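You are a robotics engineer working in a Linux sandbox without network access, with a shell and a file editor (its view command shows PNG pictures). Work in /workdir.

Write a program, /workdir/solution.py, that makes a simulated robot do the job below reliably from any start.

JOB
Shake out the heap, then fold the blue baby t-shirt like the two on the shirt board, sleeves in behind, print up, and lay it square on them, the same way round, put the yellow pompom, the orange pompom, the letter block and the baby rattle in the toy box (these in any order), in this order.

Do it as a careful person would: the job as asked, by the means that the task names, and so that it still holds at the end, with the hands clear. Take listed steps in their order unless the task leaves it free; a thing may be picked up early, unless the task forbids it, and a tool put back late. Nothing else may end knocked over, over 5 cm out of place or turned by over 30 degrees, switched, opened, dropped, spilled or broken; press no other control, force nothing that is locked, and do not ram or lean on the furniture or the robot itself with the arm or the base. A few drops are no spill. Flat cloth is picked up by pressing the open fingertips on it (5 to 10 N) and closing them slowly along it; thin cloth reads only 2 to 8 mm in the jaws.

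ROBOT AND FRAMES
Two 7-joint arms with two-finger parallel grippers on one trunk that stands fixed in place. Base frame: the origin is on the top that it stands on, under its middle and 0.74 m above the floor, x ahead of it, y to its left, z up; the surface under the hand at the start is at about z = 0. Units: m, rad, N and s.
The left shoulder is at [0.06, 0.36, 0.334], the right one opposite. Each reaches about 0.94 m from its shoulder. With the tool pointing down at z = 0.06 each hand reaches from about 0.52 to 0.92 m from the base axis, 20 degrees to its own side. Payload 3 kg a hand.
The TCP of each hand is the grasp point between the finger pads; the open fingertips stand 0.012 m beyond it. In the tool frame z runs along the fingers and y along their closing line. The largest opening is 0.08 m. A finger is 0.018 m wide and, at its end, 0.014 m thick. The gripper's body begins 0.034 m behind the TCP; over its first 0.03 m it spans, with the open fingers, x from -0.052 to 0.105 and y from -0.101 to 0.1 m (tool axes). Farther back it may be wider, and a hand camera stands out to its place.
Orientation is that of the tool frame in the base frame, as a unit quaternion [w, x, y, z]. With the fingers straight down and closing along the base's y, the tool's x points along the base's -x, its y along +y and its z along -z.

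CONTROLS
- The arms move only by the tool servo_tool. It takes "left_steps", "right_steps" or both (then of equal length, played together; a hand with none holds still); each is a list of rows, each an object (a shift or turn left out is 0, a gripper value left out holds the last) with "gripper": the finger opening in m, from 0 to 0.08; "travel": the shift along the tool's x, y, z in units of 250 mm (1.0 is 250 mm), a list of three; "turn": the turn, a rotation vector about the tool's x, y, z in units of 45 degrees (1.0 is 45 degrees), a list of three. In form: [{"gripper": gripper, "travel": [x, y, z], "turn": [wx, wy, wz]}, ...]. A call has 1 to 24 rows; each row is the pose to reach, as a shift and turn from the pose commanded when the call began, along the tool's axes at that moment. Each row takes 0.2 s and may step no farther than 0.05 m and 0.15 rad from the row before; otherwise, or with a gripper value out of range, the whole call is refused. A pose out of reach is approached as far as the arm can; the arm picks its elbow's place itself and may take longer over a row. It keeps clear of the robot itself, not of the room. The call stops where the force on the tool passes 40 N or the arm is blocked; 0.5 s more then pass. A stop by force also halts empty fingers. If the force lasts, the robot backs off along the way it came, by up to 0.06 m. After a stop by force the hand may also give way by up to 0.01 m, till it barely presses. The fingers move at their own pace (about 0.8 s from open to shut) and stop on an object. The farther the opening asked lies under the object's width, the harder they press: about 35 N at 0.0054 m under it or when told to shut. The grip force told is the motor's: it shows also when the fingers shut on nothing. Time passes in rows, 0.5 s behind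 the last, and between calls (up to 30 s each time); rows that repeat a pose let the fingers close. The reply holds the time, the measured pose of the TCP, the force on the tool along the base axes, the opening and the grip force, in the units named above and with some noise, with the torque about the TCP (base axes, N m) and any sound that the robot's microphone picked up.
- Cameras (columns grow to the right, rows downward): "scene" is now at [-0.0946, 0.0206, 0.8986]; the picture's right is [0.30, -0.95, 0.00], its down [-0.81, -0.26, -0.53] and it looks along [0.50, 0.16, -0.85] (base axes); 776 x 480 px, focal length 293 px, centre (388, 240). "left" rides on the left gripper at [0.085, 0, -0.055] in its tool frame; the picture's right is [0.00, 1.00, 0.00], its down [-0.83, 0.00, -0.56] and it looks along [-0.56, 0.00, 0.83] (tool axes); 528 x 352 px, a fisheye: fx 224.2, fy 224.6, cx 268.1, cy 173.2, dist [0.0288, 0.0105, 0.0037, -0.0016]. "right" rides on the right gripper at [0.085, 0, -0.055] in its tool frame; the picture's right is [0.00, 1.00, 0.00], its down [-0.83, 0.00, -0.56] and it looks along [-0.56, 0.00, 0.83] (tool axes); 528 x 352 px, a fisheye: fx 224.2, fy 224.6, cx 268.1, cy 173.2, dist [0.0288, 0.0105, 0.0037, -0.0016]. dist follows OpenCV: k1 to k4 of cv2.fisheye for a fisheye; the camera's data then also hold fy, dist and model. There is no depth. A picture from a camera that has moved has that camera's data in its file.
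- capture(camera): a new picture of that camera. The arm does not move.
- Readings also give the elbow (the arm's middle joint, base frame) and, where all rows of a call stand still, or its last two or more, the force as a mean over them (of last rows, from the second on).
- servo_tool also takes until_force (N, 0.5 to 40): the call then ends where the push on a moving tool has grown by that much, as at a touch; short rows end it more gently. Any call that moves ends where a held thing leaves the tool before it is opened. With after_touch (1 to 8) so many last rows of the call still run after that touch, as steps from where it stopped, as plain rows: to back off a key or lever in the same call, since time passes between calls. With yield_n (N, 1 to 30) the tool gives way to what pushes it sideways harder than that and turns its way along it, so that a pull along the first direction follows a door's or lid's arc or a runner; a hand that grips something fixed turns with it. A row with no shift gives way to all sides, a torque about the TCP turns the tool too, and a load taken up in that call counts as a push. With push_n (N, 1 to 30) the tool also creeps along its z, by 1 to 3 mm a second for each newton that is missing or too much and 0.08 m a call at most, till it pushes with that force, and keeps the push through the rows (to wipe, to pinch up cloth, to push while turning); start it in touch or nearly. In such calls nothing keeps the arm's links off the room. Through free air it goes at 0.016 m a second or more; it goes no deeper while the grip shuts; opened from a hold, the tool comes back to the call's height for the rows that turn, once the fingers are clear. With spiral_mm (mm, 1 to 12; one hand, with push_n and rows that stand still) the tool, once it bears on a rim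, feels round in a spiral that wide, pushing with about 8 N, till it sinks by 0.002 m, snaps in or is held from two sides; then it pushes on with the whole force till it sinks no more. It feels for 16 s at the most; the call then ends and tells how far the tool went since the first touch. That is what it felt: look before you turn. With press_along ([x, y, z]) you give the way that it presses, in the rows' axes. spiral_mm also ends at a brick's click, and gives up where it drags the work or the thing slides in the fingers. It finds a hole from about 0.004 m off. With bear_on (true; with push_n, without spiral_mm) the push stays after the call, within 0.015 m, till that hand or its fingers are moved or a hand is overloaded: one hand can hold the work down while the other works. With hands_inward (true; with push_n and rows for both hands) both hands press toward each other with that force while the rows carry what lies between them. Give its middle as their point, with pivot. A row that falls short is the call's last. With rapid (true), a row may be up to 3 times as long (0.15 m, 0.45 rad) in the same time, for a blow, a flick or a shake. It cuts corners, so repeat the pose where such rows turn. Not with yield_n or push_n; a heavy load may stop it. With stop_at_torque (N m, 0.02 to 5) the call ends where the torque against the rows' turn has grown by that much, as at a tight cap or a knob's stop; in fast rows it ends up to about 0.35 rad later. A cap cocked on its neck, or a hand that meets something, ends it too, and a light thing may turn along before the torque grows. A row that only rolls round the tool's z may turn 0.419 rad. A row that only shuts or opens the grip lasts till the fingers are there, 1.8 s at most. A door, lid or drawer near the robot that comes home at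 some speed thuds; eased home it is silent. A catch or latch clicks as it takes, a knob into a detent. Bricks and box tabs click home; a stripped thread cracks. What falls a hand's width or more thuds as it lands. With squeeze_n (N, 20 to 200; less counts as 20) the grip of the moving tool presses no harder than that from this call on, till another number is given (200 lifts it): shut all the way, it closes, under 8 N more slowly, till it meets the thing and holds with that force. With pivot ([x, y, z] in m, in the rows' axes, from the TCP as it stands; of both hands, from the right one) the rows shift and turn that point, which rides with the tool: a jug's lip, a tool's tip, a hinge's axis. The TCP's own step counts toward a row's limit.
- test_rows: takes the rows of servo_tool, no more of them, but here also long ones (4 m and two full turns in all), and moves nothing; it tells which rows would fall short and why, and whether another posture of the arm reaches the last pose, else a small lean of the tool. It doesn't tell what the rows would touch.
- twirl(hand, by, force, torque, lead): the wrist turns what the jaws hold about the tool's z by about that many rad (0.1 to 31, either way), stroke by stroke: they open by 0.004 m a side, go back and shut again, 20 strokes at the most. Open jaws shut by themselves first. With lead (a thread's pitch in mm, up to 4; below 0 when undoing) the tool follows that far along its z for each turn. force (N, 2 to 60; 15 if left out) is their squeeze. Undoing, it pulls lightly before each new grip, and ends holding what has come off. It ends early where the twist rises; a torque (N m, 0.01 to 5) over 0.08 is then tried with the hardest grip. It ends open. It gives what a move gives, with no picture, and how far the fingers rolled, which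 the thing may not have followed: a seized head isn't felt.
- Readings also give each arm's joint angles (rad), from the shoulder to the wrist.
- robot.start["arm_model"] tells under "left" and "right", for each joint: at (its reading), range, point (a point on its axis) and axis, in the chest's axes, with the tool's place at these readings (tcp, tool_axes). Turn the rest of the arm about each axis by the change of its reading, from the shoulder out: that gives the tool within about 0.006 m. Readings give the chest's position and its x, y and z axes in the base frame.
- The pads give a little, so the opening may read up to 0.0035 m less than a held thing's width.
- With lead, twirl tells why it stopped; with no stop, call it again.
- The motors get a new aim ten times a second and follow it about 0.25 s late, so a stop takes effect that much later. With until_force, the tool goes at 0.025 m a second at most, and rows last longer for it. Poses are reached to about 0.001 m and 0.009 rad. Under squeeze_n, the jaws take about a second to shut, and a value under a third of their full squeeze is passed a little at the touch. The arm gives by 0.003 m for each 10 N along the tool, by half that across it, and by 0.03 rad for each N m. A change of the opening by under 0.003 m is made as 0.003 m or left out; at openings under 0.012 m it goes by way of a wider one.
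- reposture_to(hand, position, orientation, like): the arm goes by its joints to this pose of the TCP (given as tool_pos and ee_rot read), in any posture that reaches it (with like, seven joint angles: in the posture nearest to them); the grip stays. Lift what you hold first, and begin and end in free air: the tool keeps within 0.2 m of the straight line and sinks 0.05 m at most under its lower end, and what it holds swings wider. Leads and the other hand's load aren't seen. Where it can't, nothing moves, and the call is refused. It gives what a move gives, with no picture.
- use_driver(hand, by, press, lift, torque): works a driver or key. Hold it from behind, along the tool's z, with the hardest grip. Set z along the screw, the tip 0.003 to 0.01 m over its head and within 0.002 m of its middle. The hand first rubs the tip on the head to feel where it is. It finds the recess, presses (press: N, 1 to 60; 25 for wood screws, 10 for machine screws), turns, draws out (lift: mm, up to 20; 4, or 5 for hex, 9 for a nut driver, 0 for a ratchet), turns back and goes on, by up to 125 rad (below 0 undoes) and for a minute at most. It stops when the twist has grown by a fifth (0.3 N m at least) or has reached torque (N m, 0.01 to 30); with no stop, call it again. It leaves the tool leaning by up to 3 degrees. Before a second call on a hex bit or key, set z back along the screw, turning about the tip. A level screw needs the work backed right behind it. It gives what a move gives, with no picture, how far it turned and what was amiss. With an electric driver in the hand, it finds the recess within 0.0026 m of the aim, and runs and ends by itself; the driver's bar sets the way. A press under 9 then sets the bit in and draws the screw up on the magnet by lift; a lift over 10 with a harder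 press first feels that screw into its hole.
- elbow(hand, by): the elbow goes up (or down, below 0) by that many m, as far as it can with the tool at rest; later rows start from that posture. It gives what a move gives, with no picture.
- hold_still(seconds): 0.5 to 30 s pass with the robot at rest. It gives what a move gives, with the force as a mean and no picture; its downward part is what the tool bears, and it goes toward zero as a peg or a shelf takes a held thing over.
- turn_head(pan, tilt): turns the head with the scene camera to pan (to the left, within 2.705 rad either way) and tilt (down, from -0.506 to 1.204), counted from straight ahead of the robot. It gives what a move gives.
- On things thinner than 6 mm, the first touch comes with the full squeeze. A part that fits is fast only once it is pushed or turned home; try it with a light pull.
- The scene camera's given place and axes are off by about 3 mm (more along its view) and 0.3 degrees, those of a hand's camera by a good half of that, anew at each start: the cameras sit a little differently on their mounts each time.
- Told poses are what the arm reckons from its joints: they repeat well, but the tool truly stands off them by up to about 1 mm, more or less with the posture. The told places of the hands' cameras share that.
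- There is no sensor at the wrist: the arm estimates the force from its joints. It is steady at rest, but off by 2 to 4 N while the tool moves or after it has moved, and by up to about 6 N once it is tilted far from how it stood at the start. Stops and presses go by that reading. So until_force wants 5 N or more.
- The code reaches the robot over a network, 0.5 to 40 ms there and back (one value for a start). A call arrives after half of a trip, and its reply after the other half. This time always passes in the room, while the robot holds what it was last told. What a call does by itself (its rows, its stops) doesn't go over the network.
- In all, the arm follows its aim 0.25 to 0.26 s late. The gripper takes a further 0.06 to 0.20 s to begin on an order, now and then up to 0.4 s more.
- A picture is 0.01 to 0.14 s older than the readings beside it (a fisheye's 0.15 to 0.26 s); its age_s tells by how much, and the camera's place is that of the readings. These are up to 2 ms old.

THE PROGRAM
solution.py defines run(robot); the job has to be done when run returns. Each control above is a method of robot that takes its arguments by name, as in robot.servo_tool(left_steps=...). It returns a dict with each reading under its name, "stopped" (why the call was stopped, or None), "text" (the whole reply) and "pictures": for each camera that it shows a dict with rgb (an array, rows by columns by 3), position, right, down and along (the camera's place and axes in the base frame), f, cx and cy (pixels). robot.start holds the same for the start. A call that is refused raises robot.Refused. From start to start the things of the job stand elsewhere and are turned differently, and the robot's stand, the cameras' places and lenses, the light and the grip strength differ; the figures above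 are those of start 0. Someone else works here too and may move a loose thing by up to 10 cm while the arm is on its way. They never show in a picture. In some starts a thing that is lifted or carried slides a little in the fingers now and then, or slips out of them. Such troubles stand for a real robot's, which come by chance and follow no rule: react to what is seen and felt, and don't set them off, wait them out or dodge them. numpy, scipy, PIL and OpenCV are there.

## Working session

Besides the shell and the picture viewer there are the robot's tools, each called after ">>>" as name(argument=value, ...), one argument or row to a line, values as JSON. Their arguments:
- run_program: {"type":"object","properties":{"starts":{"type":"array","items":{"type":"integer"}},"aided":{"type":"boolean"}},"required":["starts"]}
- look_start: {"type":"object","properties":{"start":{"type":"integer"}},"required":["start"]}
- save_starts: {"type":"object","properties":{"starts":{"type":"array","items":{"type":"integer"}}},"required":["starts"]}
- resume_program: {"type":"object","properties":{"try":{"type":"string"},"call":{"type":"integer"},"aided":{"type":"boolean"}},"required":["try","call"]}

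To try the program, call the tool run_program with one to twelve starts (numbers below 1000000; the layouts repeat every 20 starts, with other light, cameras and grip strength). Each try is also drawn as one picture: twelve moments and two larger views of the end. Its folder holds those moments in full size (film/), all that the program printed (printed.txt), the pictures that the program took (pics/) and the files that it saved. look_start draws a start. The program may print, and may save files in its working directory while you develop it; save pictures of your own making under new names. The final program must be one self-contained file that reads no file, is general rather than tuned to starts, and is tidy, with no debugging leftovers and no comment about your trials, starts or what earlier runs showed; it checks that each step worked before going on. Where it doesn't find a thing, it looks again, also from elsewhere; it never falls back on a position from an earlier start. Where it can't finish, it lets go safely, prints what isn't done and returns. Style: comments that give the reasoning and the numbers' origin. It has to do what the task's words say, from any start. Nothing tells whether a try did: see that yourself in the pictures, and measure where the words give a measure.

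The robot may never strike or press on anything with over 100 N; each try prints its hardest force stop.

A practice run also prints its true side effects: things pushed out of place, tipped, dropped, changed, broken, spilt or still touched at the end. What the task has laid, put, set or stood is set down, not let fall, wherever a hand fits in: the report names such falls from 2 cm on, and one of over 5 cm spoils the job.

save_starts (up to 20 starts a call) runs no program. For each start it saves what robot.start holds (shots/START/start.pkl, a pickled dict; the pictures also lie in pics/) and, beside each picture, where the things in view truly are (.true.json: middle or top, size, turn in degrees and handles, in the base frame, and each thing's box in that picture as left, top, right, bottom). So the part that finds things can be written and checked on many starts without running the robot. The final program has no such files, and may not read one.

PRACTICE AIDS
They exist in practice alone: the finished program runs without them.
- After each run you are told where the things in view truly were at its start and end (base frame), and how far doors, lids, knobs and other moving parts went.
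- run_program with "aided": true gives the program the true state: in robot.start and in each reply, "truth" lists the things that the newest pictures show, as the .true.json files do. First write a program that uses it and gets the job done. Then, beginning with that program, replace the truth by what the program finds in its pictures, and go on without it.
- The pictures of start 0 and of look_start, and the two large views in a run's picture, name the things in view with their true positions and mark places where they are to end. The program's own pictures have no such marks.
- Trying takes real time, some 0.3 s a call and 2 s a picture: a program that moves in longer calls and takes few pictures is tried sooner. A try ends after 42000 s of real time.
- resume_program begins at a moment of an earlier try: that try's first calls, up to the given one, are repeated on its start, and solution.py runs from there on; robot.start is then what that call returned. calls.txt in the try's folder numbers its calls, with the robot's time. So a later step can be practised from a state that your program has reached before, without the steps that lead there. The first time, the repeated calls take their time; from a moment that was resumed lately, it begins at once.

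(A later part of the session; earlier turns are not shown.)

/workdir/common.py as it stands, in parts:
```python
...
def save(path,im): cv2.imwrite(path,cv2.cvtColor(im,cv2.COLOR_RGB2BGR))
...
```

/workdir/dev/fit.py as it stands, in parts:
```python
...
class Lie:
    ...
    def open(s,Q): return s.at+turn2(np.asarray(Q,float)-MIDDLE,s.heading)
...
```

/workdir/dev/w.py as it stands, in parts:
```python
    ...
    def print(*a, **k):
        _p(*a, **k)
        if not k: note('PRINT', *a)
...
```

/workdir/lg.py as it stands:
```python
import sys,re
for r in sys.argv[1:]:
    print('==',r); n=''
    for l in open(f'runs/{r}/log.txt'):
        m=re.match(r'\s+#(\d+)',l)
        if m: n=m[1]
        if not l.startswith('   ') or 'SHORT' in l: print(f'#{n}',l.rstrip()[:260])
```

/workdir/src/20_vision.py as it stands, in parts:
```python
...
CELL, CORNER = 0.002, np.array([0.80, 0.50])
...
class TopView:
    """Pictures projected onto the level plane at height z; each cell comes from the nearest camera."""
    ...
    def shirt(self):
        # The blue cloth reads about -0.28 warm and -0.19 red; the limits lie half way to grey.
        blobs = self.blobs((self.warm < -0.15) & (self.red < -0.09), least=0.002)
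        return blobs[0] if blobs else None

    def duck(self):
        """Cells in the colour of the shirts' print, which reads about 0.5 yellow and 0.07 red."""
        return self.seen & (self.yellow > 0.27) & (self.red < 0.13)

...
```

```bash
cd /workdir; cat src/62_fold.py src/65_stack.py src/80_main.py
```

```text
# ---------------------------------------------------------------- folding

class Piece:
    """The shirt, partly or wholly folded, as a hand's camera sees it from above; its place is its middle."""

    def __init__(self, blob, place):
        low, high = span(place, blob)
        self.blob, self.place, self.sides = blob, Place(place.world((low + high) / 2), place.heading), high - low
        self.fill = blob.area / self.sides.prod()

    def grips_at(self, along, inset):
        """Two points near its sides; with the collar away from the robot, the left hand has the first."""
        low, high = span(self.place, self.blob, along - 0.02, along + 0.02)[:, 1]
        return np.array([(along, high - inset), (along, low + inset)])

    def outline(self):
        """Points round it and round the body of a hand that stands on it."""
        return edge_points(rectangle(*np.maximum(self.sides, 0.2)), 0.03)[0]


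class Strip(Piece):
    """The shirt with its sides turned in. It is folded across with its collar or its hem toward the robot."""

    HEADINGS, SEEN_FROM = np.radians(np.r_[0:41:10, 180:221:10]), 0.42

    def __init__(self, blob, heading):
        place = Place(blob.centre, heading)
        for _ in range(3):
            own = place.own(blob.points)
            slope, aside = np.polyfit(*own[np.abs(own[:, 0]) < 0.12].T, 1)
            place = Place(place.world((0, aside)), place.heading + np.arctan(slope))
        super().__init__(blob, place)
        note('strip', self.place.at, np.degrees(self.place.heading).round(1), 'sides', self.sides, 'fill', round(self.fill, 2))
        if self.sides[0] < SHIRT_LENGTH - 0.04 or self.sides[1] > PILE_SIZE[1] + 0.03:
            raise Setback('the shirt does not lie in a straight strip')
        # Far out on the shoulders the jaws hold the folded-in sleeves too.
        self.grips = self.grips_at(self.sides[0] / 2 - 0.04, 0.011)

    def cost(self, plan, place, shifts):
        return plan.fold(place.world(self.grips), place.world(CROSS_CREASE), shifts)[0]


class Bundle(Piece):
    """The folded shirt. It is carried over with its collar away from the robot, as the pile lies."""

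    HEADINGS, SEEN_FROM = np.radians(np.arange(-10, 51, 10)), 0.274

    def __init__(self, blob, _heading=None):
        duck = GRID[blob.view.duck() & blob.mask]
        if len(duck) < 100:
            raise Setback('the print of the folded shirt does not show')
        # The print lies toward the fold, away from the collar.
        sides = blob.block()[0].heading + np.arange(4) * np.pi / 2
        super().__init__(blob, BUNDLE.settle(Place(blob.centre, sides[(unit(sides) @ (blob.centre - duck.mean(0))).argmax()]), blob))
        self.duck = self.place.own(duck.mean(0))
        # It keeps its shape when it hangs from both ends of its fold.
        self.grips, self.drop = self.grips_at(BITE - self.sides[0] / 2, 0.014), self.sides[0] - BITE
        note('bundle', self.place.at, np.degrees(self.place.heading).round(1), 'sides', self.sides, 'fill', round(self.fill, 2), 'duck', self.duck, len(duck), 'grips', self.grips[:, 1])

    def cost(self, plan, place, shifts):
        """The pile can be brought to 0.28 on its right."""
        return (plan.hanging_up(place, self.grips, 0.0, shifts)[0]
                + plan.stacking(Place(place.at - (0, 0.28), 0.15), self.grips, shifts)[0])

    def neat(self, slack):
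        """Of the pile's size, filling its rectangle but for neck and shoulders, and with the print in the middle."""
        return np.abs(self.sides - PILE_SIZE).max() < slack and self.fill > 0.85 and abs(self.duck[1]) < 0.02

    def lies_on(self, pile):
        """Whether it lies square on the pile; the job allows edges 0.025 inside the pile's or 0.015 over them."""
        over = span(pile, self.blob) * [[-1], [1]] - PILE_SIZE / 2
        note('over', over.ravel(), 'turn', np.degrees(wrap(self.place.heading - pile.heading)).round(1))
        return -0.022 < over.min() and over.max() < 0.014 and abs(wrap(self.place.heading - pile.heading)) < 0.17


class Folder:
    """Folds the flat shirt, and slides it to where two hands close together can work on it."""

    def __init__(self, shirt):
        self.shirt, self.rig, self.desk, self.plan = shirt, shirt.rig, shirt.desk, shirt.plan

    def look_at(self, kind, place):
        return kind(self.shirt.look_closely(place.at, kind.SEEN_FROM), place.heading)

    def slide(self, piece, goal):
        """Slide it toward a place under both fingertips; cloth holds better to them and to itself than to the desk.

        A stroke turns by 1.4 rad at most, which the wrist can always do. Gives the place where it should now be.
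        """
        start, turn = piece.place, wrap(goal.heading - piece.place.heading)
        swerves, places = lattice(*2 * [np.arange(-0.12, 0.121, 0.004)]), [start]
        for t in np.linspace(0, 1.4 / max(abs(turn), 1.4), 7)[1:]:
            place = Place(start.at + t * (goal.at - start.at), start.heading + t * turn)
            costs = 50 * self.plan.overlap(place.world(piece.outline()), swerves, 0.012) + length(swerves) ** 2
            places.append(Place(place.at + swerves[costs.argmin()], place.heading))
        # The fingertips stand on the turned-in sides, which are equally thick.
        facing = facing_for('right', start.at, start.heading + np.pi / 2, like=wrist_middle('right', places[3].at) - places[3].heading + start.heading)
        way = [Pose(place.at, PINCH_HEIGHT, facing + place.heading - start.heading, 0.08) for place in places]
        note('slide cloth to', places[-1].at, np.degrees(places[-1].heading).round(), 'goal', goal.at, np.degrees(goal.heading).round())
        self.rig.move({'right': [way[0].raised(0.14), way[0].raised(0.055)]})
        self.rig.feel_down({'right': way[0].raised(0.009)})
        z = self.rig.pose('right').z
        if z > FINGERTIP + 0.02:
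            raise Setback('the hand did not get down onto the shirt')
        self.rig.play(self.rig.paths({'right': [pose.but(z=z) for pose in way[:1] + way]}, 0.02, 0.1), push_n=7)
        self.rig.move({'right': self.rig.pose('right').raised(0.1)})
        return places[-1]

    def bring(self, piece, slack):
        """Slide it till its place costs no more than `slack` over the best; gives it as last seen."""
        middles = lattice(np.arange(0.36, 0.53, 0.01), self.desk.lane + np.arange(-0.17, 0.09, 0.01))
        for _ in range(5):
            found = []
            for heading in piece.HEADINGS:
                place = Place((0, 0), heading)
                costs = piece.cost(self.plan, place, middles) + self.plan.overlap(place.world(piece.outline()), middles, 0.02)
                costs += 0.001 * length(middles - piece.place.at) ** 2
                found.append((costs.min() + 0.00003 * wrap(heading - piece.place.heading) ** 2, Place(middles[costs.argmin()], heading)))
            least, goal = min(found, key=lambda option: option[0])
            note('bring costs', np.sqrt([piece.cost(self.plan, piece.place, np.zeros(2)), least]))
            if piece.cost(self.plan, piece.place, np.zeros(2)) < least + slack:
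                break
            piece = self.look_at(type(piece), self.slide(piece, goal))
        return piece

    def turn_over(self, blob, grips, crease, layers, bite):
        """Carry points of the shirt's edge over a crease; gives whether that was done."""
        try:
            way = self.shirt.way_to_fold(grips, crease)
            if way is None:
                raise Setback('the arms cannot make the next fold')
            note('fold leans', [round(float(p.lean @ unit(p.facing)), 2) for p in way[0].values()])
            poses, corrected = self.shirt.pinch(blob, *way, bite=bite, slide=0.01)
            self.shirt.carry(arcs(poses, corrected(crease), layers), step=0.03)
        except Setback as setback:
            report(setback)
            self.shirt.put_down()
            return False
        self.shirt.release(list(poses), -unit(way[1]))
        return True

    def fold_side(self, place, blob, side, layers):
        """Turn a side in by its sleeve, then by whatever still stands out; gives the last look."""
        for first in (0.17, 0.012, 0.012, 0.012, 0.012, 1):
            rim = place.own(blob.rim) * (1, side)
            over = rim[:, 1] - np.interp(rim[:, 0], *SIDE_CREASE.T)
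            note('side', side, 'edges', np.array([rim[(rim[:, 0] > a) & (rim[:, 0] < a + 0.04), 1].max(initial=0) for a in np.arange(0, 0.3, 0.04)]))
            if over.max() < 0.012:
                return blob
            over[rim[:, 0] < first] = 0
            if over.max() >= 0.012:
                bite = min(BITE, 0.55 * over.max())
                grip = (rim[over.argmax()] - (0, bite)) * (1, side)
                self.turn_over(blob, place.world([grip]), place.world(SIDE_CREASE * (1, side)), layers, bite)
                blob = self.shirt.look_closely(place.world((SHIRT_LENGTH / 2, 0)), Strip.SEEN_FROM)
                # Turning a side in shifts the rest by less than 0.01.
                if np.abs(beyond(blob.polygon, place.world(KEEL))).max() > 0.022:
                    raise Setback('the shirt is not where it was left')
        raise Setback('a side of the shirt did not fold in straight')

    def fold(self):
        """Fold both sides in behind, then the collar down over the hem, which turns the print up; gives the bundle."""
        place, blob = self.shirt.open_out()
        for layers, side in enumerate((1, -1), 2):
            blob = self.fold_side(place, blob, side, layers)
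        strip = Strip(blob, place.heading)
        for slack in (0.015 ** 2, 0.008 ** 2, 0.008 ** 2):
            strip = self.bring(strip, slack)
            self.rig.park()
            if self.turn_over(strip.blob, strip.place.world(strip.grips), strip.place.world(CROSS_CREASE), 4, 0.028):
                self.rig.park(['left'])
                return self.look_at(Bundle, Place(strip.place.world(BUNDLE_AT), strip.place.heading + np.pi))
            strip = self.look_at(Strip, strip.place)
        raise Setback('the shirt did not fold across')


# ---------------------------------------------------------------- onto the pile

# Nearer to the robot the right arm is folded up, and farther off or to the right the left one is stretched out.
DOCK = np.array([0.44, -0.35])


def hop(held, heading, landing, turn, drop):
    """The hands' paths from a pinch at the fold of a bundle with that heading to the poses that let it go.

    They rise and sink on arcs round its collar end, because dragged cloth would take the pile's top shirt along.
    """
    def shifted(poses, way, back, rise):
        return each(poses, lambda pose: pose.but(at=pose.at + back * unit(way), z=pose.z + rise, grip=0))

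    top, radius = max(held['left'].z, landing['left'].z) + drop + 0.04, drop - 0.02
    lifting = [shifted(held, heading, 0.8 * drop * (1 - np.cos(a)), (top - held['left'].z) * np.sin(a))
               for a in np.radians((15, 40, 65, 90))]
    laying = [shifted(landing, heading + turn, drop - 0.005, top - landing['left'].z)]
    laying += [shifted(landing, heading + turn, radius * (1 - np.sin(a)) + 0.015 * (0.5 - a / np.pi), radius * np.cos(a))
               for a in np.radians((0, 25, 45, 65, 90))]
    # In between they keep their distance while their line turns.
    first, last = Place(points_of(lifting[-1]).mean(0), 0), Place(points_of(laying[0]).mean(0), turn)
    for t in np.linspace(0, 1, 2 + int(abs(turn) / 0.35))[1:-1]:
        now = Place(first.at + t * (last.at - first.at), t * turn)
        lifting.append({hand: Pose(now.world(first.own(pose.at)), top, pose.facing + now.heading, 0,
                                   turned((1 - t) * pose.lean + t * turned(landing[hand].lean, -turn), now.heading))
                        for hand, pose in lifting[3].items()})
    return {hand: [stage[hand] for stage in lifting + laying] for hand in HANDS}


class Stacker:
    """Brings the folded shirt onto the pile, which is fetched to where both hands reach it."""

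    def __init__(self, folder, board):
        self.folder, self.board, self.shirt = folder, board, folder.shirt
        self.rig, self.desk, self.plan = folder.rig, folder.desk, folder.plan

    def dock(self, bundle):
        """The place of the board at which the bundle is best carried over, with 0.02 to spare."""
        middles, found = lattice(np.arange(0.39, 0.48, 0.02), np.arange(-0.5, -0.3, 0.01)), []
        takes = self.plan.hanging_up(bundle.place, bundle.grips)[1]
        for heading in np.radians(np.arange(-20, 41, 10)):
            board = Place((0, 0), heading)
            room = functools.partial(room_among, [(board, BOARD_SIZE, BOARD_TOP), (board, PILE_SIZE, PILE_TOP)])
            costs = (self.plan.stacking(board, bundle.grips, middles - (0, 0.01))[0] + 0.02 * length(middles - DOCK) ** 2
                     + 0.0002 * heading ** 2 + 4 * lack(room(bundle.blob.rim[::4] - middles[:, None], 0).min(1), 0.04)
                     + sum(lack(hand_room(room, pose, -middles), 0.025) for take in takes[:1] for pose in take.values()))
            found.append((costs.min(), Place(middles[costs.argmin()], heading)))
        note('dock cost', np.sqrt(min(f[0] for f in found)).round(3))
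        return min(found, key=lambda option: option[0])[1]

    def carry_over(self, bundle):
        """Hang the bundle up by its fold and lay it on the pile."""
        self.rig.park()
        start, goal, grips, ground = bundle.place, self.desk.pile, bundle.grips, self.desk.ground(bundle.place.at)
        turn = wrap(goal.heading - start.heading)
        takes, lays = self.plan.hanging_up(start, grips, ground)[1], self.plan.stacking(goal, grips)[1]
        for take, landing in itertools.product(takes[:4], lays[:3]):
            paths = hop(take, start.heading, landing, turn, bundle.drop)
            if self.shirt.can({hand: descent(take[hand], start.heading + np.pi) + paths[hand] for hand in HANDS}):
                break
        else:
            raise Setback('the arms cannot carry the folded shirt over')
        note('hop to', goal.at, np.degrees(goal.heading).round(), 'leans', [round(float(length(p.lean)), 2) for p in (*take.values(), *landing.values())], 'costs', np.sqrt([self.plan.hanging_up(start, grips, ground)[0], self.plan.stacking(goal, grips)[0]]))
        held, corrected = self.shirt.pinch(bundle.blob, take, start.heading + np.pi, ground, slide=0.01)
        # A hand that has got hold beside its point lets go as far beside it.
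        for hand, slid in zip(HANDS, turned(points_of(held) - corrected(points_of(take)), turn)):
            note('slid', slid)
            landing[hand].at += slid
        self.shirt.carry(hop(held, start.heading, landing, turn, bundle.drop), step=0.03)
        self.shirt.release(HANDS, -unit(goal.heading))
        self.rig.park(['left'])

    def stack(self, bundle, fussy):
        """Bring the bundle to lie square on the pile. If `fussy`, an untidy one is a setback at once."""
        slack = 0.02 ** 2
        for _ in range(5):
            on_pile = self.desk.ground(bundle.place.at) > 0
            square = on_pile and bundle.lies_on(self.board.find())
            # The job allows 0.025 on the size; hanging may widen the bundle by 0.01.
            if not bundle.neat(0.024 if on_pile else 0.02) and (fussy or square):
                raise Setback('the shirt is not folded neatly')
            if square:
                return
            try:
                if not on_pile:
                    bundle = self.folder.bring(bundle, slack)
                    self.board.slide(self.dock(bundle), 0.022, bundle.blob.block())
                    bundle = self.folder.look_at(Bundle, bundle.place)
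                self.carry_over(bundle)
                place = self.desk.pile
            except Setback as setback:
                report(setback)
                self.shirt.put_down()
                place, slack = Place(self.shirt.look().centre, 0), 0.008 ** 2
            bundle = self.folder.look_at(Bundle, place)
        raise Setback('the folded shirt does not come to lie square on the pile')


# ---------------------------------------------------------------- the job

def make_room(shirt, board):
    """Slide the shirt board aside; a shirt that lies on it is taken off first."""
    blob = shirt.look()
    if gap_to(shirt.desk.pile, BOARD_SIZE, blob.points).min() < 0.005:
        shirt.loosen(blob)
        blob = shirt.look()
    try:
        board.slide(board.aside(), 0.035, blob.block())
    except Setback as setback:
        report(setback)


def fold_and_stack(shirt, board):
    folder = Folder(shirt)
    for tries_left in range(FOLDINGS - 1, -1, -1):
        try:
            make_room(shirt, board)
            return Stacker(folder, board).stack(folder.fold(), fussy=tries_left > 0)
        except Setback as setback:
            report(setback)
            shirt.put_down()
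    raise GiveUp('the shirt does not lie neatly folded on the pile')


def put_board_back(shirt, board):
    if board.home:
        blob = shirt.look()
        board.slide(board.home, 0.016, *([] if shirt.desk.ground(blob.centre) else [blob.block()]))


def run(robot):
    rig = Rig(robot)
    try:
        desk = survey(rig)
    except (Setback, GiveUp) as trouble:
        print(f'Nothing is done: {trouble}.')
        return
    shirt, board = Shirt(rig, desk), Board(rig, desk)
    for job, step in (('the shirt', lambda: fold_and_stack(shirt, board)),
                      ('putting the shirt board back', lambda: put_board_back(shirt, board)),
                      ('the toys', Toys(rig, desk).put_away)):
        try:
            step()
        except (Setback, GiveUp) as trouble:
            print(f'Not done with {job}: {trouble}.')
    with contextlib.suppress(Setback):
        rig.park()
```

```bash
cd /workdir; cat src/70_toys.py; python3 lg.py 038_start8 | grep -v SHORT | tail -70 | cut -c1-260
```

```text
# ---------------------------------------------------------------- the toys

# Where each toy goes in the box (its axes) and the bearing along which the jaws close there. The
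# fingers then have room beside every toy in turn; the pompoms, which roll, come last.
SLOTS = {RATTLE: ((0, -0.042), np.pi / 2), BLOCK: ((-0.008, 0.058), 0),
         YELLOW: ((0.04, 0.018), np.pi / 2), ORANGE: ((-0.04, 0.018), np.pi / 2)}
BOX_INSIDE = BOX_SIZE - 0.006
CARRY_HEIGHT = 0.105    # a held toy hangs up to 0.03 under the TCP and has to clear the rim
RELEASE = 0.013         # the jaws open this much wider than a toy's unsqueezed width to let it go
LEANS = (0, -0.15, 0.15, -0.3, 0.3, -0.45, 0.45)    # about the closing line, so both fingertips stay level


def ease(pose):
    """How easy a pose is for the right arm, on the scale of a gap in m.

    Its wrist, 0.25 up the tool, is best 0.22 or more from the left shoulder and within 0.76 of its own.
    """
    wrist = pose.at + 0.25 * pose.lean
    excess = max(0.22 - length(wrist - SHOULDER['left']), 0) + max(length(wrist - SHOULDER['right']) - 0.76, 0)
    return -0.1 * excess - 0.008 * length(pose.lean) - 0.001 * abs(wrist_turn('right', pose))


def footprint(toy, flare):
    """Points round a held toy and the fingers, with y along the closing line; fingers thicken upward."""
    fingers = edge_points(rectangle(0.018, toy.width + RELEASE + 2 * flare), 0.009)[0]
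    if toy in (YELLOW, ORANGE):
        return np.vstack([fingers, toy.sides[0] / 2 * unit(np.arange(12) * np.pi / 6)])
    return np.vstack([fingers, edge_points(rectangle(*toy.sides), 0.009)[0]])


def gap_to_toys(points, toys):
    gaps = [length(points - place.at) - toy.sides[0] / 2 if toy in (YELLOW, ORANGE) else gap_to(place, toy.sides, points)
            for toy, place in toys.items()]
    return np.min([np.ones(points.shape[:-1]), *gaps], 0).min(-1)


class Toys:
    """The right hand carries the toys, since they lie too near the left arm's foot. The left one watches."""

    def __init__(self, rig, desk):
        self.rig, self.desk, self.box = rig, desk, desk.box
        self.places, self.set_down = {}, {}

    def in_box(self, place):
        return gap_to(self.box, BOX_INSIDE, place.at) < 0

    def ground(self, place):
        if self.in_box(place):
            return BOX_FLOOR
        return TOY_BOARD_TOP if gap_to(self.desk.toy_board, (0.35, 0.2), place.at) < 0 else 0.0

    def overview(self, shift):
        """Find the box and the toys from the right hand; the other cameras fill in what it misses."""
        self.rig.move({'right': Pose(self.box.at + (-0.09, -0.15) + shift, 0.34, np.pi / 2),
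                       'left': Pose(self.box.at + (-0.03, 0.33), 0.4, -np.pi / 2, lean=(0, 0.25))}, rest=1)
        box, self.places = None, {}
        for camera in ('right', 'left', 'scene'):
            pictures = [self.rig.picture(camera)]
            box = box or find_box(pictures)
            self.places = {**find_toys(pictures, box or self.box), **self.places}
            if box and len(self.places) == len(SLOTS):
                break
        if box is None:
            raise Setback('the toy box was not found')
        self.box = box
        # A toy that was felt to land in the box and shows nowhere else lies hidden behind a wall.
        for toy, own in self.set_down.items():
            self.places.setdefault(toy, Place(box.world(own.at), box.heading + own.heading))

    def room(self, others):
        toys = [(place, toy.sides, self.ground(place) + 2 * toy.half_height) for toy, place in others.items()]
        return functools.partial(room_among, [*self.desk.fixed, (self.box, BOX_SIZE, BOX_RIM), *toys])

    def best(self, options, height):
        """Of (merit, pose) pairs, the best pose that the arm can come down to from that height."""
        options = [(merit + ease(pose), pose) for merit, pose in options if abs(wrist_turn('right', pose)) < WRIST_RANGE]
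        for _, pose in sorted(options, key=lambda option: -option[0])[:20]:
            if self.rig.reaches({'right': [pose.raised(height), pose]}):
                return pose
        raise Setback('a toy or its place in the box is out of reach')

    def grasp_pose(self, toy):
        """A pose with room for the hand and for the fingers, which open to 0.011 a side of the toy."""
        place, opening, count = self.places[toy], toy.width + 0.022, {RATTLE: 2, BLOCK: 4}.get(toy, 16)
        others = {other: at for other, at in self.places.items() if other is not toy}
        # The TCP stays high enough for the gripper's body to pass over the box's rim.
        z = self.ground(place) + max(toy.half_height, 0.021) + (0.006 if toy is BLOCK else 0)
        options = []
        for facing, lean in itertools.product(place.heading + 2 * np.pi * np.arange(count) / count, LEANS):
            pose = Pose(place.at, z, facing, opening, lean * unit(facing))
            fingers = Place(pose.at, facing).world(edge_points(rectangle(0.018, opening + 0.04))[0])
            walls = np.abs(gap_to(self.box, BOX_SIZE, fingers)).min()
            if hand_room(self.room(others), pose) > 0.004:
                options.append((min(gap_to_toys(fingers, others), walls, 0.012), pose))
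        return self.best(options, 0.14)

    def pick(self, toy):
        """Grasp a toy where the hand's own camera has just seen it; gives the pose of the grasp."""
        for _ in range(3):
            pose = self.grasp_pose(toy)
            self.rig.move({'right': pose.raised(0.14)}, rest=1)
            seen = find_toys([self.rig.picture('right')], self.box).get(toy)
            if seen is None:
                raise Setback(f'the {toy.name} is no longer where it was seen')
            self.places[toy] = seen
            askew = wrap(seen.heading - pose.facing, np.pi if toy is RATTLE else np.pi / 2) * (toy in (RATTLE, BLOCK))
            if length(seen.at - pose.at) < 0.015 and abs(askew) < 0.3:
                break
        pose = pose.but(at=seen.at, facing=pose.facing + askew, lean=turned(pose.lean, askew))
        self.rig.move({'right': pose.raised(0.075)})
        self.rig.feel_down({'right': pose})
        if self.rig.pose('right').z > pose.z + 0.005:
            raise Setback(f'the hand stopped short of the {toy.name}')
        self.rig.grip({'right': 0})
        # A pompom squeezes to half its width; a block that reads too wide is held by its corners.
        if not self.holds(toy) or self.rig.opening('right') > toy.width + 0.007:
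            raise Setback(f'the jaws did not get the {toy.name}')
        return pose.but(grip=0)

    def holds(self, toy):
        return self.rig.opening('right') > 0.25 * toy.width

    def slot(self, toy, grasp):
        """Where to set the toy down: near its slot, but clear of the walls and of what is in the box."""
        own, closing = SLOTS[toy]
        others = {other: at for other, at in self.places.items() if other is not toy}
        spots = self.box.world(lattice(*2 * [np.arange(-0.064, 0.065, 0.004)]))
        z, options = grasp.z - self.ground(self.places[toy]) + BOX_FLOOR, []
        # A pompom may be set down at any lean; the others keep near the lean that they were taken at.
        taken = float(grasp.lean @ unit(grasp.facing))
        for quarter in range(4):
            facing = self.box.heading + closing + (quarter + 1) * np.pi / 2
            low, high = (spots[:, None] + turned(footprint(toy, flare), facing) for flare in (0.018, 0.026))
            gap = np.minimum(gap_to_toys(low, others), -gap_to(self.box, BOX_INSIDE, high).max(1))
            merit = np.minimum(gap, 0.007) - 0.05 * length(spots - self.box.world(own)) - 0.003 * (quarter % 2)
            for lean in LEANS if toy in (YELLOW, ORANGE) else taken + np.array([0, -0.12, 0.12]):
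                pose = Pose((0, 0), z, facing, 0, lean * unit(facing))
                merits = np.where(hand_room(self.room(others), pose, spots) > 0.002, merit, -1)
                if merits.max() > -0.02:
                    options.append((merits.max(), pose.but(at=spots[merits.argmax()])))
        return self.best(options, CARRY_HEIGHT)

    def lower(self, pose):
        """Lower a held toy till it touches; gives how far over the pose that was."""
        self.rig.feel_down({'right': pose.raised(pose.z - 0.004)})
        return self.rig.pose('right').z - pose.z

    def let_go(self, opening):
        self.rig.grip({'right': opening})
        self.rig.move({'right': self.rig.pose('right').raised(0.14)})

    def watch(self):
        """The cardboard round the box as the left hand sees it."""
        view = TopView([self.rig.picture('left')], BOX_RIM)
        return (view.cardboard() & view.seen & (gap_to(self.box, BOX_SIZE, GRID) < 0.1)).astype(np.uint8)

    def carry(self, toy):
        before = cv2.dilate(self.watch(), square(5))
        grasp = self.pick(toy)
        self.set_down.pop(toy, None)
        try:
            self.rig.move({'right': grasp.raised(CARRY_HEIGHT)})
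            pose = self.slot(toy, grasp)
            self.rig.move({'right': pose.raised(CARRY_HEIGHT)})
            # The hand hides much of the box now, but a box shifted by 0.02 shows more new cardboard than a toy has.
            if (self.watch() > before).sum() * CELL ** 2 > 0.003:
                raise Setback('the toy box has been moved')
            # A toy that has slid in the fingers touches early, but by less than another toy's height.
            if self.lower(pose) > 0.02 or not self.holds(toy):
                raise Setback(f'the {toy.name} did not get down into the box')
        except Setback:
            if self.holds(toy):
                self.rig.move({'right': [self.rig.pose('right').raised(CARRY_HEIGHT), grasp.raised(CARRY_HEIGHT)]})
                self.lower(grasp)
            raise
        self.set_down[toy] = Place(self.box.own(pose.at), pose.facing - self.box.heading)
        self.let_go(toy.width + RELEASE)

    def put_away(self):
        tries, missing = dict.fromkeys(SLOTS, 0), list(SLOTS)
        shifts = itertools.cycle([(0.06, -0.05), (-0.06, -0.03), (0, 0.04)])
        shift = (0, 0)
        self.rig.park()
        for _ in range(4 * len(SLOTS)):
            try:
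                self.overview(shift)
                missing = [toy for toy in SLOTS if toy not in self.places or not self.in_box(self.places[toy])]
                if not missing:
                    return
                shown = [toy for toy in missing if toy in self.places]
                if not shown:
                    raise Setback('a toy was not found')
                toy = min(shown, key=lambda toy: tries[toy] // 2)
                tries[toy] += 1
                self.carry(toy)
                shift = (0, 0)
            except Setback as setback:
                report(setback)
                self.let_go(0.065)
                self.rig.park()
                shift = next(shifts)
        raise GiveUp('not in the toy box: ' + ', '.join(toy.name for toy in missing))
== 038_start8
#11 slide to [ 0.445 -0.54 ] 0.0
#13 board [ 0.451 -0.321] 31.3
#13 push [0.    0.5   0.071] to [ 0.391 -0.359] 33.3
#19 board [ 0.395 -0.359] 34.4
#19 push [ 1.571 -3.5    0.19 ] to [ 0.444 -0.539] -3.7
#25 board [ 0.459 -0.548] 4.1
#28 open_out: area 0.0206 shown 0.13 flat False up False holds [] at [0.342 0.009] 168.0
#65 stretch to [ 0.56  -0.185] 220.0 way 4.0 cost 0.05
#74 open_out: area 0.0625 shown 0.48 flat False up False holds [1, 2] at [ 0.56  -0.199] 150.0
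#84 lay_out 1 to [ 0.42  -0.165] 210.0 cost 0.016 best 0.016 crossing [-30.  30.]
#100 open_out: area 0.0878 shown 0.74 flat True up False holds [0, 1, 3] at [ 0.435 -0.159] 214.0
#102 close: flat True area 0.0869 [ 0.439 -0.167] 214.8 costs [0.003, 0.0, 0.0, 0.0]
#104 side 1 edges [0.129 0.127 0.123 0.123 0.156 0.153 0.134 0.113]
#104 fold leans [0.0]
#120 side 1 edges [0.12  0.119 0.104 0.085 0.074 0.074 0.077 0.078]
#120 fold leans [0.0]
#132 side 1 edges [0.072 0.073 0.07  0.074 0.074 0.074 0.076 0.078]
#132 side -1 edges [0.124 0.125 0.127 0.13  0.182 0.207 0.208 0.167]
#132 fold leans [0.0]
#144 side -1 edges [0.113 0.117 0.096 0.07  0.068 0.07  0.074 0.074]
#144 fold leans [0.0]
#156 side -1 edges [0.077 0.077 0.075 0.066 0.068 0.072 0.074 0.074]
#156 strip [ 0.441 -0.165] 215.4 sides [0.324 0.146] fill 0.97
#156 bring costs [0.013 0.013]
#158 fold leans [-0.24, -0.32]
#173 SETBACK the print of the folded shirt does not show
#176 PRINT Not done with the shirt: the shirt does not lie neatly folded on the pile.
#179 slide to [ 0.451 -0.321] 31.0
#181 board [ 0.459 -0.548] 3.9
#181 push [4.712 0.5   0.218] to [ 0.433 -0.332] 10.2
#187 board [ 0.438 -0.339] 8.6
#187 push [4.712 2.    0.015] to [ 0.436 -0.324] 10.3
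#195 board [ 0.432 -0.322] 8.9
#195 push [1.571 5.5   0.022] to [ 0.436 -0.344] 15.8
#201 board [ 0.439 -0.339] 15.6
#201 push [1.571 5.5   0.015] to [ 0.443 -0.353] 20.3
#207 board [ 0.443 -0.351] 19.8
#207 push [ 4.712 -5.5    0.015] to [ 0.438 -0.336] 15.1
#213 board [ 0.439 -0.337] 16.3
#213 push [1.571 5.    0.015] to [ 0.444 -0.352] 20.6
#219 board [ 0.443 -0.348] 20.0
#219 push [ 4.712 -4.5    0.015] to [ 0.438 -0.333] 16.1
#225 board [ 0.438 -0.334] 16.5
#225 push [1.571 5.    0.015] to [ 0.443 -0.348] 20.7
#231 board [ 0.442 -0.345] 20.5
#231 push [ 4.712 -4.5    0.015] to [ 0.437 -0.331] 16.6
#237 board [ 0.436 -0.332] 17.5
#237 push [1.571 4.5   0.015] to [ 0.441 -0.346] 21.3
#243 board [ 0.441 -0.34 ] 20.4
#243 push [ 4.712 -5.     0.015] to [ 0.436 -0.326] 16.1
#249 board [ 0.437 -0.33 ] 17.4
#249 push [1.571 5.5   0.015] to [ 0.442 -0.344] 22.1
#253 PRINT Not done with putting the shirt board back: the shirt board does not go where it is pushed.
#256 END
```

```bash
cd /workdir; cat tv.py; cat mont.py; cat dev/stages.py; ls runs/038_start8/pics | tail -30; sed -n '/#156 pic/,/#176/p' runs/038_start8/log.txt | cut -c1-330
```

```text
# top views of pictures: tv.py run:n[:z] ... -> pics/a.png (crop round the blue shirt)
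import sys,glob,json,os
for f in sorted(glob.glob('/workdir/src/[1-2]*.py')): exec(open(f).read())
from PIL import Image
tiles=[]; HALF=float(os.environ.get('H',0.14)); N=int(os.environ.get('N',420))
for a in sys.argv[1:]:
    r,n,*z=a.split(':'); z=float(z[0]) if z else 0.012
    f=glob.glob(f'/workdir/runs/{r}/pics/{int(n):03d}_*.png')[0]
    p=json.load(open(f[:-4]+'.json')); p['rgb']=np.array(Image.open(f).convert('RGB'))
    b=TopView([p],z).shirt(); c=b.centre
    g=c+HALF-2*HALF/N*np.stack(np.meshgrid(np.arange(N),np.arange(N),indexing='ij'),-1)
    u,v=project(p,np.dstack([g,np.full((N,N),z)]))
    im=cv2.remap(p['rgb'],np.float32(u-.5),np.float32(v-.5),cv2.INTER_CUBIC)
    im=np.clip(im*1.25,0,255).astype(np.uint8)
    cv2.putText(im,a[2:],(3,14),0,0.45,(255,255,0),1); cv2.line(im,(5,N-6),(5+int(0.05*N/2/HALF),N-6),(255,0,0),2); tiles.append(im)
cols=int(os.environ.get('C',4))
while len(tiles)%cols and len(tiles)>cols: tiles.append(0*tiles[0])
Image.fromarray(np.vstack([np.hstack(tiles[i:i+cols]) for i in range(0,len(tiles),cols)])).save('/workdir/pics/a.png')
# mont.py run [last N pictures] [columns] [width]
import cv2,glob,sys,numpy as np
r=sys.argv[1]; fs=sorted(glob.glob(f'runs/{r}/pics/*.png')); a=sys.argv[2]
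fs=[f for f in fs if int(f.split('/')[-1][:3]) in map(int,a.split(','))] if ',' in a else fs[-int(a):]
C=int(sys.argv[3]) if len(sys.argv)>3 else 4; W=int(sys.argv[4]) if len(sys.argv)>4 else 400
ims=[]
for f in fs:
    im=cv2.resize(cv2.imread(f),(W,W*2//3),interpolation=cv2.INTER_AREA); cv2.putText(im,f.split('/')[-1][:-4],(5,18),0,0.6,(0,255,255),2); ims.append(im)
ims+=[ims[0]*0]*(-len(ims)%C)
cv2.imwrite('pics/a.png',np.vstack([np.hstack(ims[i:i+C]) for i in range(0,len(ims),C)]))
# stages.py pattern run... : top views of the last picture before each matching note
import sys,re,subprocess,os,glob
args=[]
for r in sys.argv[2:]:
    files=sorted(f for f in glob.glob(f'runs/{r}/pics/*.png') if '/000_' not in f); pics=0; last=None
    for l in open(f'runs/{r}/log.txt'):
        if re.match(r'\s+#\d+ pic',l): pics+=1
        if re.match(sys.argv[1],l) and last!=pics: args.append(f'{r}:{os.path.basename(files[pics-1])[:3]}:0.008'); last=pics
subprocess.run(['python3','tv.py',*args])
204_right.json
204_right.png
211_scene.json
211_scene.png
213_right.json
213_right.png
220_right.json
220_right.png
226_right.json
226_right.png
229_right.json
229_right.png
235_right.json
235_right.png
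242_right.json
242_right.png
249_right.json
249_right.png
255_right.json
255_right.png
262_right.json
262_right.png
268_right.json
268_right.png
275_right.json
275_right.png
282_right.json
282_right.png
288_right.json
288_right.png
   #156 pic right
      truth {"centre":[0.438,-0.173,0.008],"corners":[[0.272,-0.198,0.003],[0.362,-0.312,0.006],[0.614,-0.118,0.012],[0.525,-0.015,0.01]],"top_z":0.038,"own_corners":[[0.528,-0.056,0.018],[0.559,-0.1,0.01],[0.434,-0.234,0.021],[0.394,-0.262,0.028]],"lies_open":0.51,"neck":[0.305,-0.249,0.002]}
side -1 edges [0.077 0.077 0.075 0.066 0.068 0.072 0.074 0.074]
strip [ 0.441 -0.165] 215.4 sides [0.324 0.146] fill 0.97
bring costs [0.013 0.013]
   #158 [2245s t=232.3] 11 l:[0.38,0.36,0.3] Fz-1 w40.4 e0.61 r:[0.418,-0.52,0.3] Fz1 w40.4 e0.65  
fold leans [-0.24, -0.32]
   #160 [2257s t=236.1] 16 l:[0.266,-0.173,0.137] Fz-1 w46.4 e0.61 r:[0.383,-0.334,0.14] Fz2 w46.4 e0.66  
   #161 pic left
      truth {"centre":[0.438,-0.173,0.008],"corners":[[0.272,-0.198,0.003],[0.362,-0.312,0.006],[0.614,-0.118,0.012],[0.525,-0.015,0.01]],"top_z":0.038,"own_corners":[[0.528,-0.056,0.018],[0.559,-0.1,0.01],[0.434,-0.234,0.021],[0.394,-0.262,0.028]],"lies_open":0.51,"neck":[0.305,-0.249,0.002]}
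   #162 pic right
      truth {"centre":[0.438,-0.173,0.008],"corners":[[0.272,-0.198,0.003],[0.362,-0.312,0.006],[0.614,-0.118,0.012],[0.525,-0.015,0.01]],"top_z":0.038,"own_corners":[[0.528,-0.056,0.018],[0.559,-0.1,0.01],[0.434,-0.234,0.021],[0.394,-0.262,0.028]],"lies_open":0.51,"neck":[0.305,-0.249,0.002]}
   #163 [2265s t=237.6] 3 l:[0.273,-0.203,0.045] Fz0 w46.4 e0.55 r:[0.357,-0.307,0.045] Fz0 w46.4 e0.63  
   #164 [2303s t=239.6] 4 until_force l:[0.278,-0.21,0.018] Fz3 w46.4 e0.53 r:[0.353,-0.299,0.018] Fz4 w46.4 e0.62 stopped in row 4 (right hand): the force on the tool changed by as much as was asked; the commanded pose now l 
   #165 [2351s t=241.6] 7 push_n l:[0.296,-0.198,0.018] Fz7 w2.1 e0.53 r:[0.37,-0.287,0.018] Fz8 w4.3 e0.61  
   #166 [2376s t=242.3] 1 l:[0.296,-0.198,0.018] Fz4 w2.1 e0.53 r:[0.37,-0.286,0.018] Fz4 w4.3 e0.62  
   #167 [2466s t=246.0] 16 l:[0.54,-0.025,0.036] Fz2 w2.0 e0.53 r:[0.598,-0.126,0.038] Fz1 w4.2 e0.54  
   #168 [2493s t=247.0] 1 l:[0.54,-0.025,0.036] Fz1 w16.0 e0.54 r:[0.598,-0.126,0.038] Fz1 w18.2 e0.54  
   #169 [2525s t=248.9] 7 l:[0.564,-0.007,0.125] Fz2 w40.0 e0.58 r:[0.622,-0.11,0.127] Fz-1 w40.2 e0.57  
   #171 [2534s t=252.1] 13 l:[0.381,0.36,0.3] Fz1 w40.0 e0.63  
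   #172 [2541s t=255.6] 15 r:[0.577,-0.076,0.275] Fz-1 w40.2 e0.59  
   #173 pic right
      truth {"centre":[0.524,-0.108,0.016],"corners":[[0.426,-0.093,0.02],[0.518,-0.204,0.007],[0.63,-0.124,0.021],[0.551,-0.005,0.01]],"top_z":0.041,"own_corners":[[0.536,-0.041,0.008],[0.563,-0.094,0.006],[0.565,-0.126,0.009],[0.545,-0.137,0.005]],"lies_open":0.26,"neck":[0.583,-0.057,0.008]}
SETBACK the print of the folded shirt does not show
   #174 [2544s t=256.4] 1 l:[0.381,0.359,0.3] Fz0 w40.0 e0.63 r:[0.577,-0.076,0.274] Fz-1 w40.2 e0.59  
   #176 [2551s t=259.9] 13 l:[0.379,0.36,0.3] Fz1 w40.0 e0.63 r:[0.419,-0.52,0.301] Fz0 w40.2 e0.64  
```

```bash
cd /workdir; H=0.2 N=400 C=4 python3 dev/stages.py 'close|side|strip|SETBACK the print' 038_start8
```

```text
(no output)
```

View /workdir/pics/a.png

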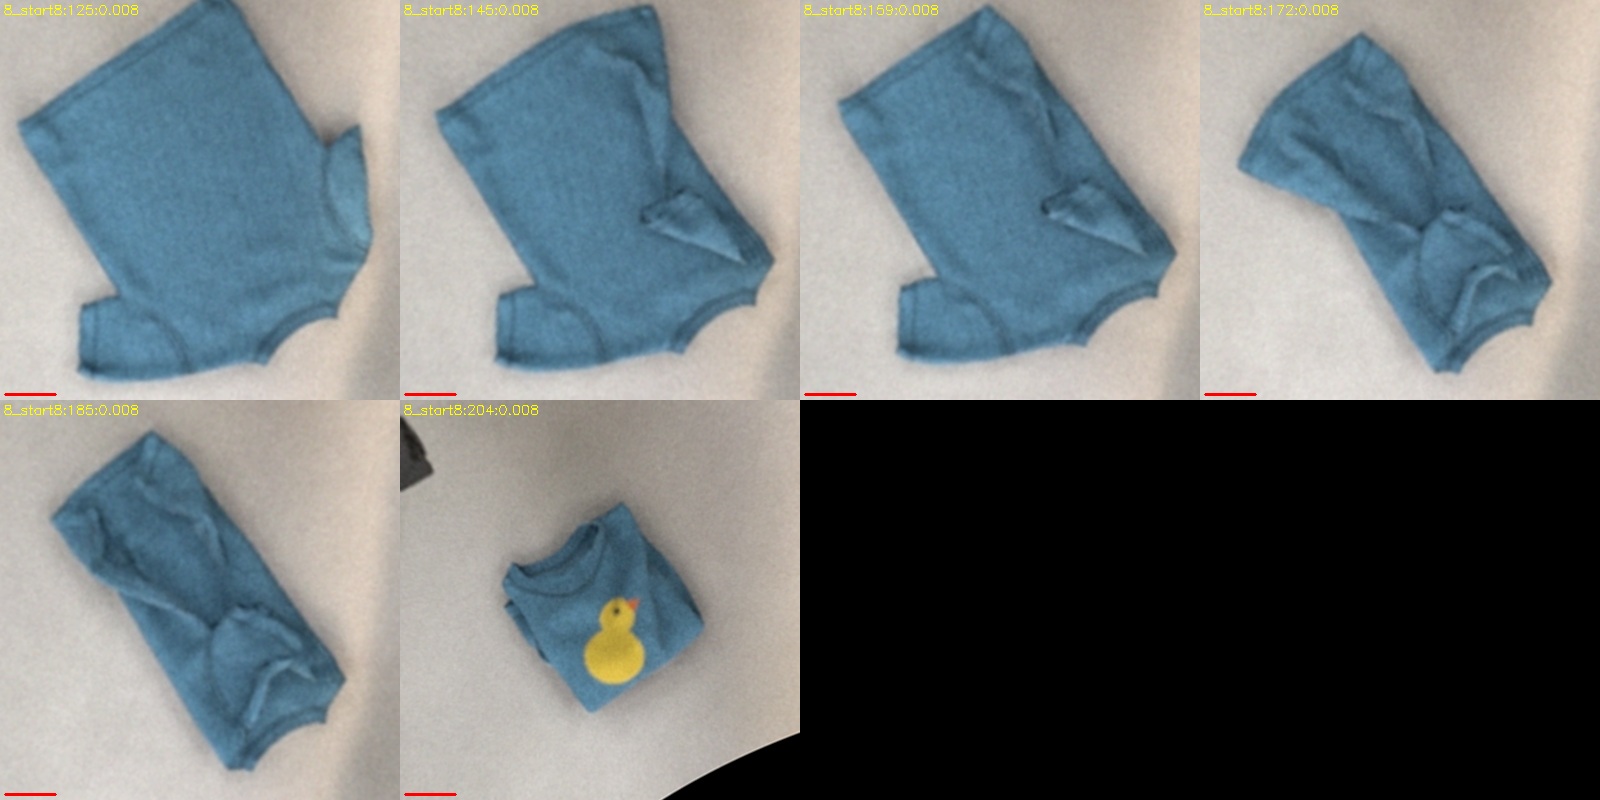

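```bash
cd /workdir; cat > /tmp/t8.py <<'E'
import sys,glob,json,os
for f in sorted(glob.glob('/workdir/src/[1-2]*.py')): exec(open(f).read())
from PIL import Image
f='/workdir/runs/038_start8/pics/204_right.png'
p=json.load(open(f[:-4]+'.json')); p['rgb']=np.array(Image.open(f).convert('RGB'))
v=TopView([p],0.008); b=v.shirt(); print(b.area,b.whole,(v.duck()&b.mask).sum(), v.duck().sum())
r0,c0=np.round((CORNER-b.centre)/CELL).astype(int)
s=(slice(r0-70,r0+70),slice(c0-70,c0+70))
t=[np.clip(v.rgb[s],0,255).astype(np.uint8)]+[np.dstack([m[s]*255]*3).astype(np.uint8) for m in (b.mask,v.duck(),(v.warm<-0.15)&(v.red<-0.09))]
Image.fromarray(cv2.resize(np.hstack(t),None,fx=2.5,fy=2.5,interpolation=0)).save('/workdir/pics/a.png')
print(np.median(v.warm[b.mask]),np.median(v.red[b.mask]))
E
python3 /tmp/t8.py
```

```text
0.019476 True 0 778
-0.2903598 -0.19753028
```

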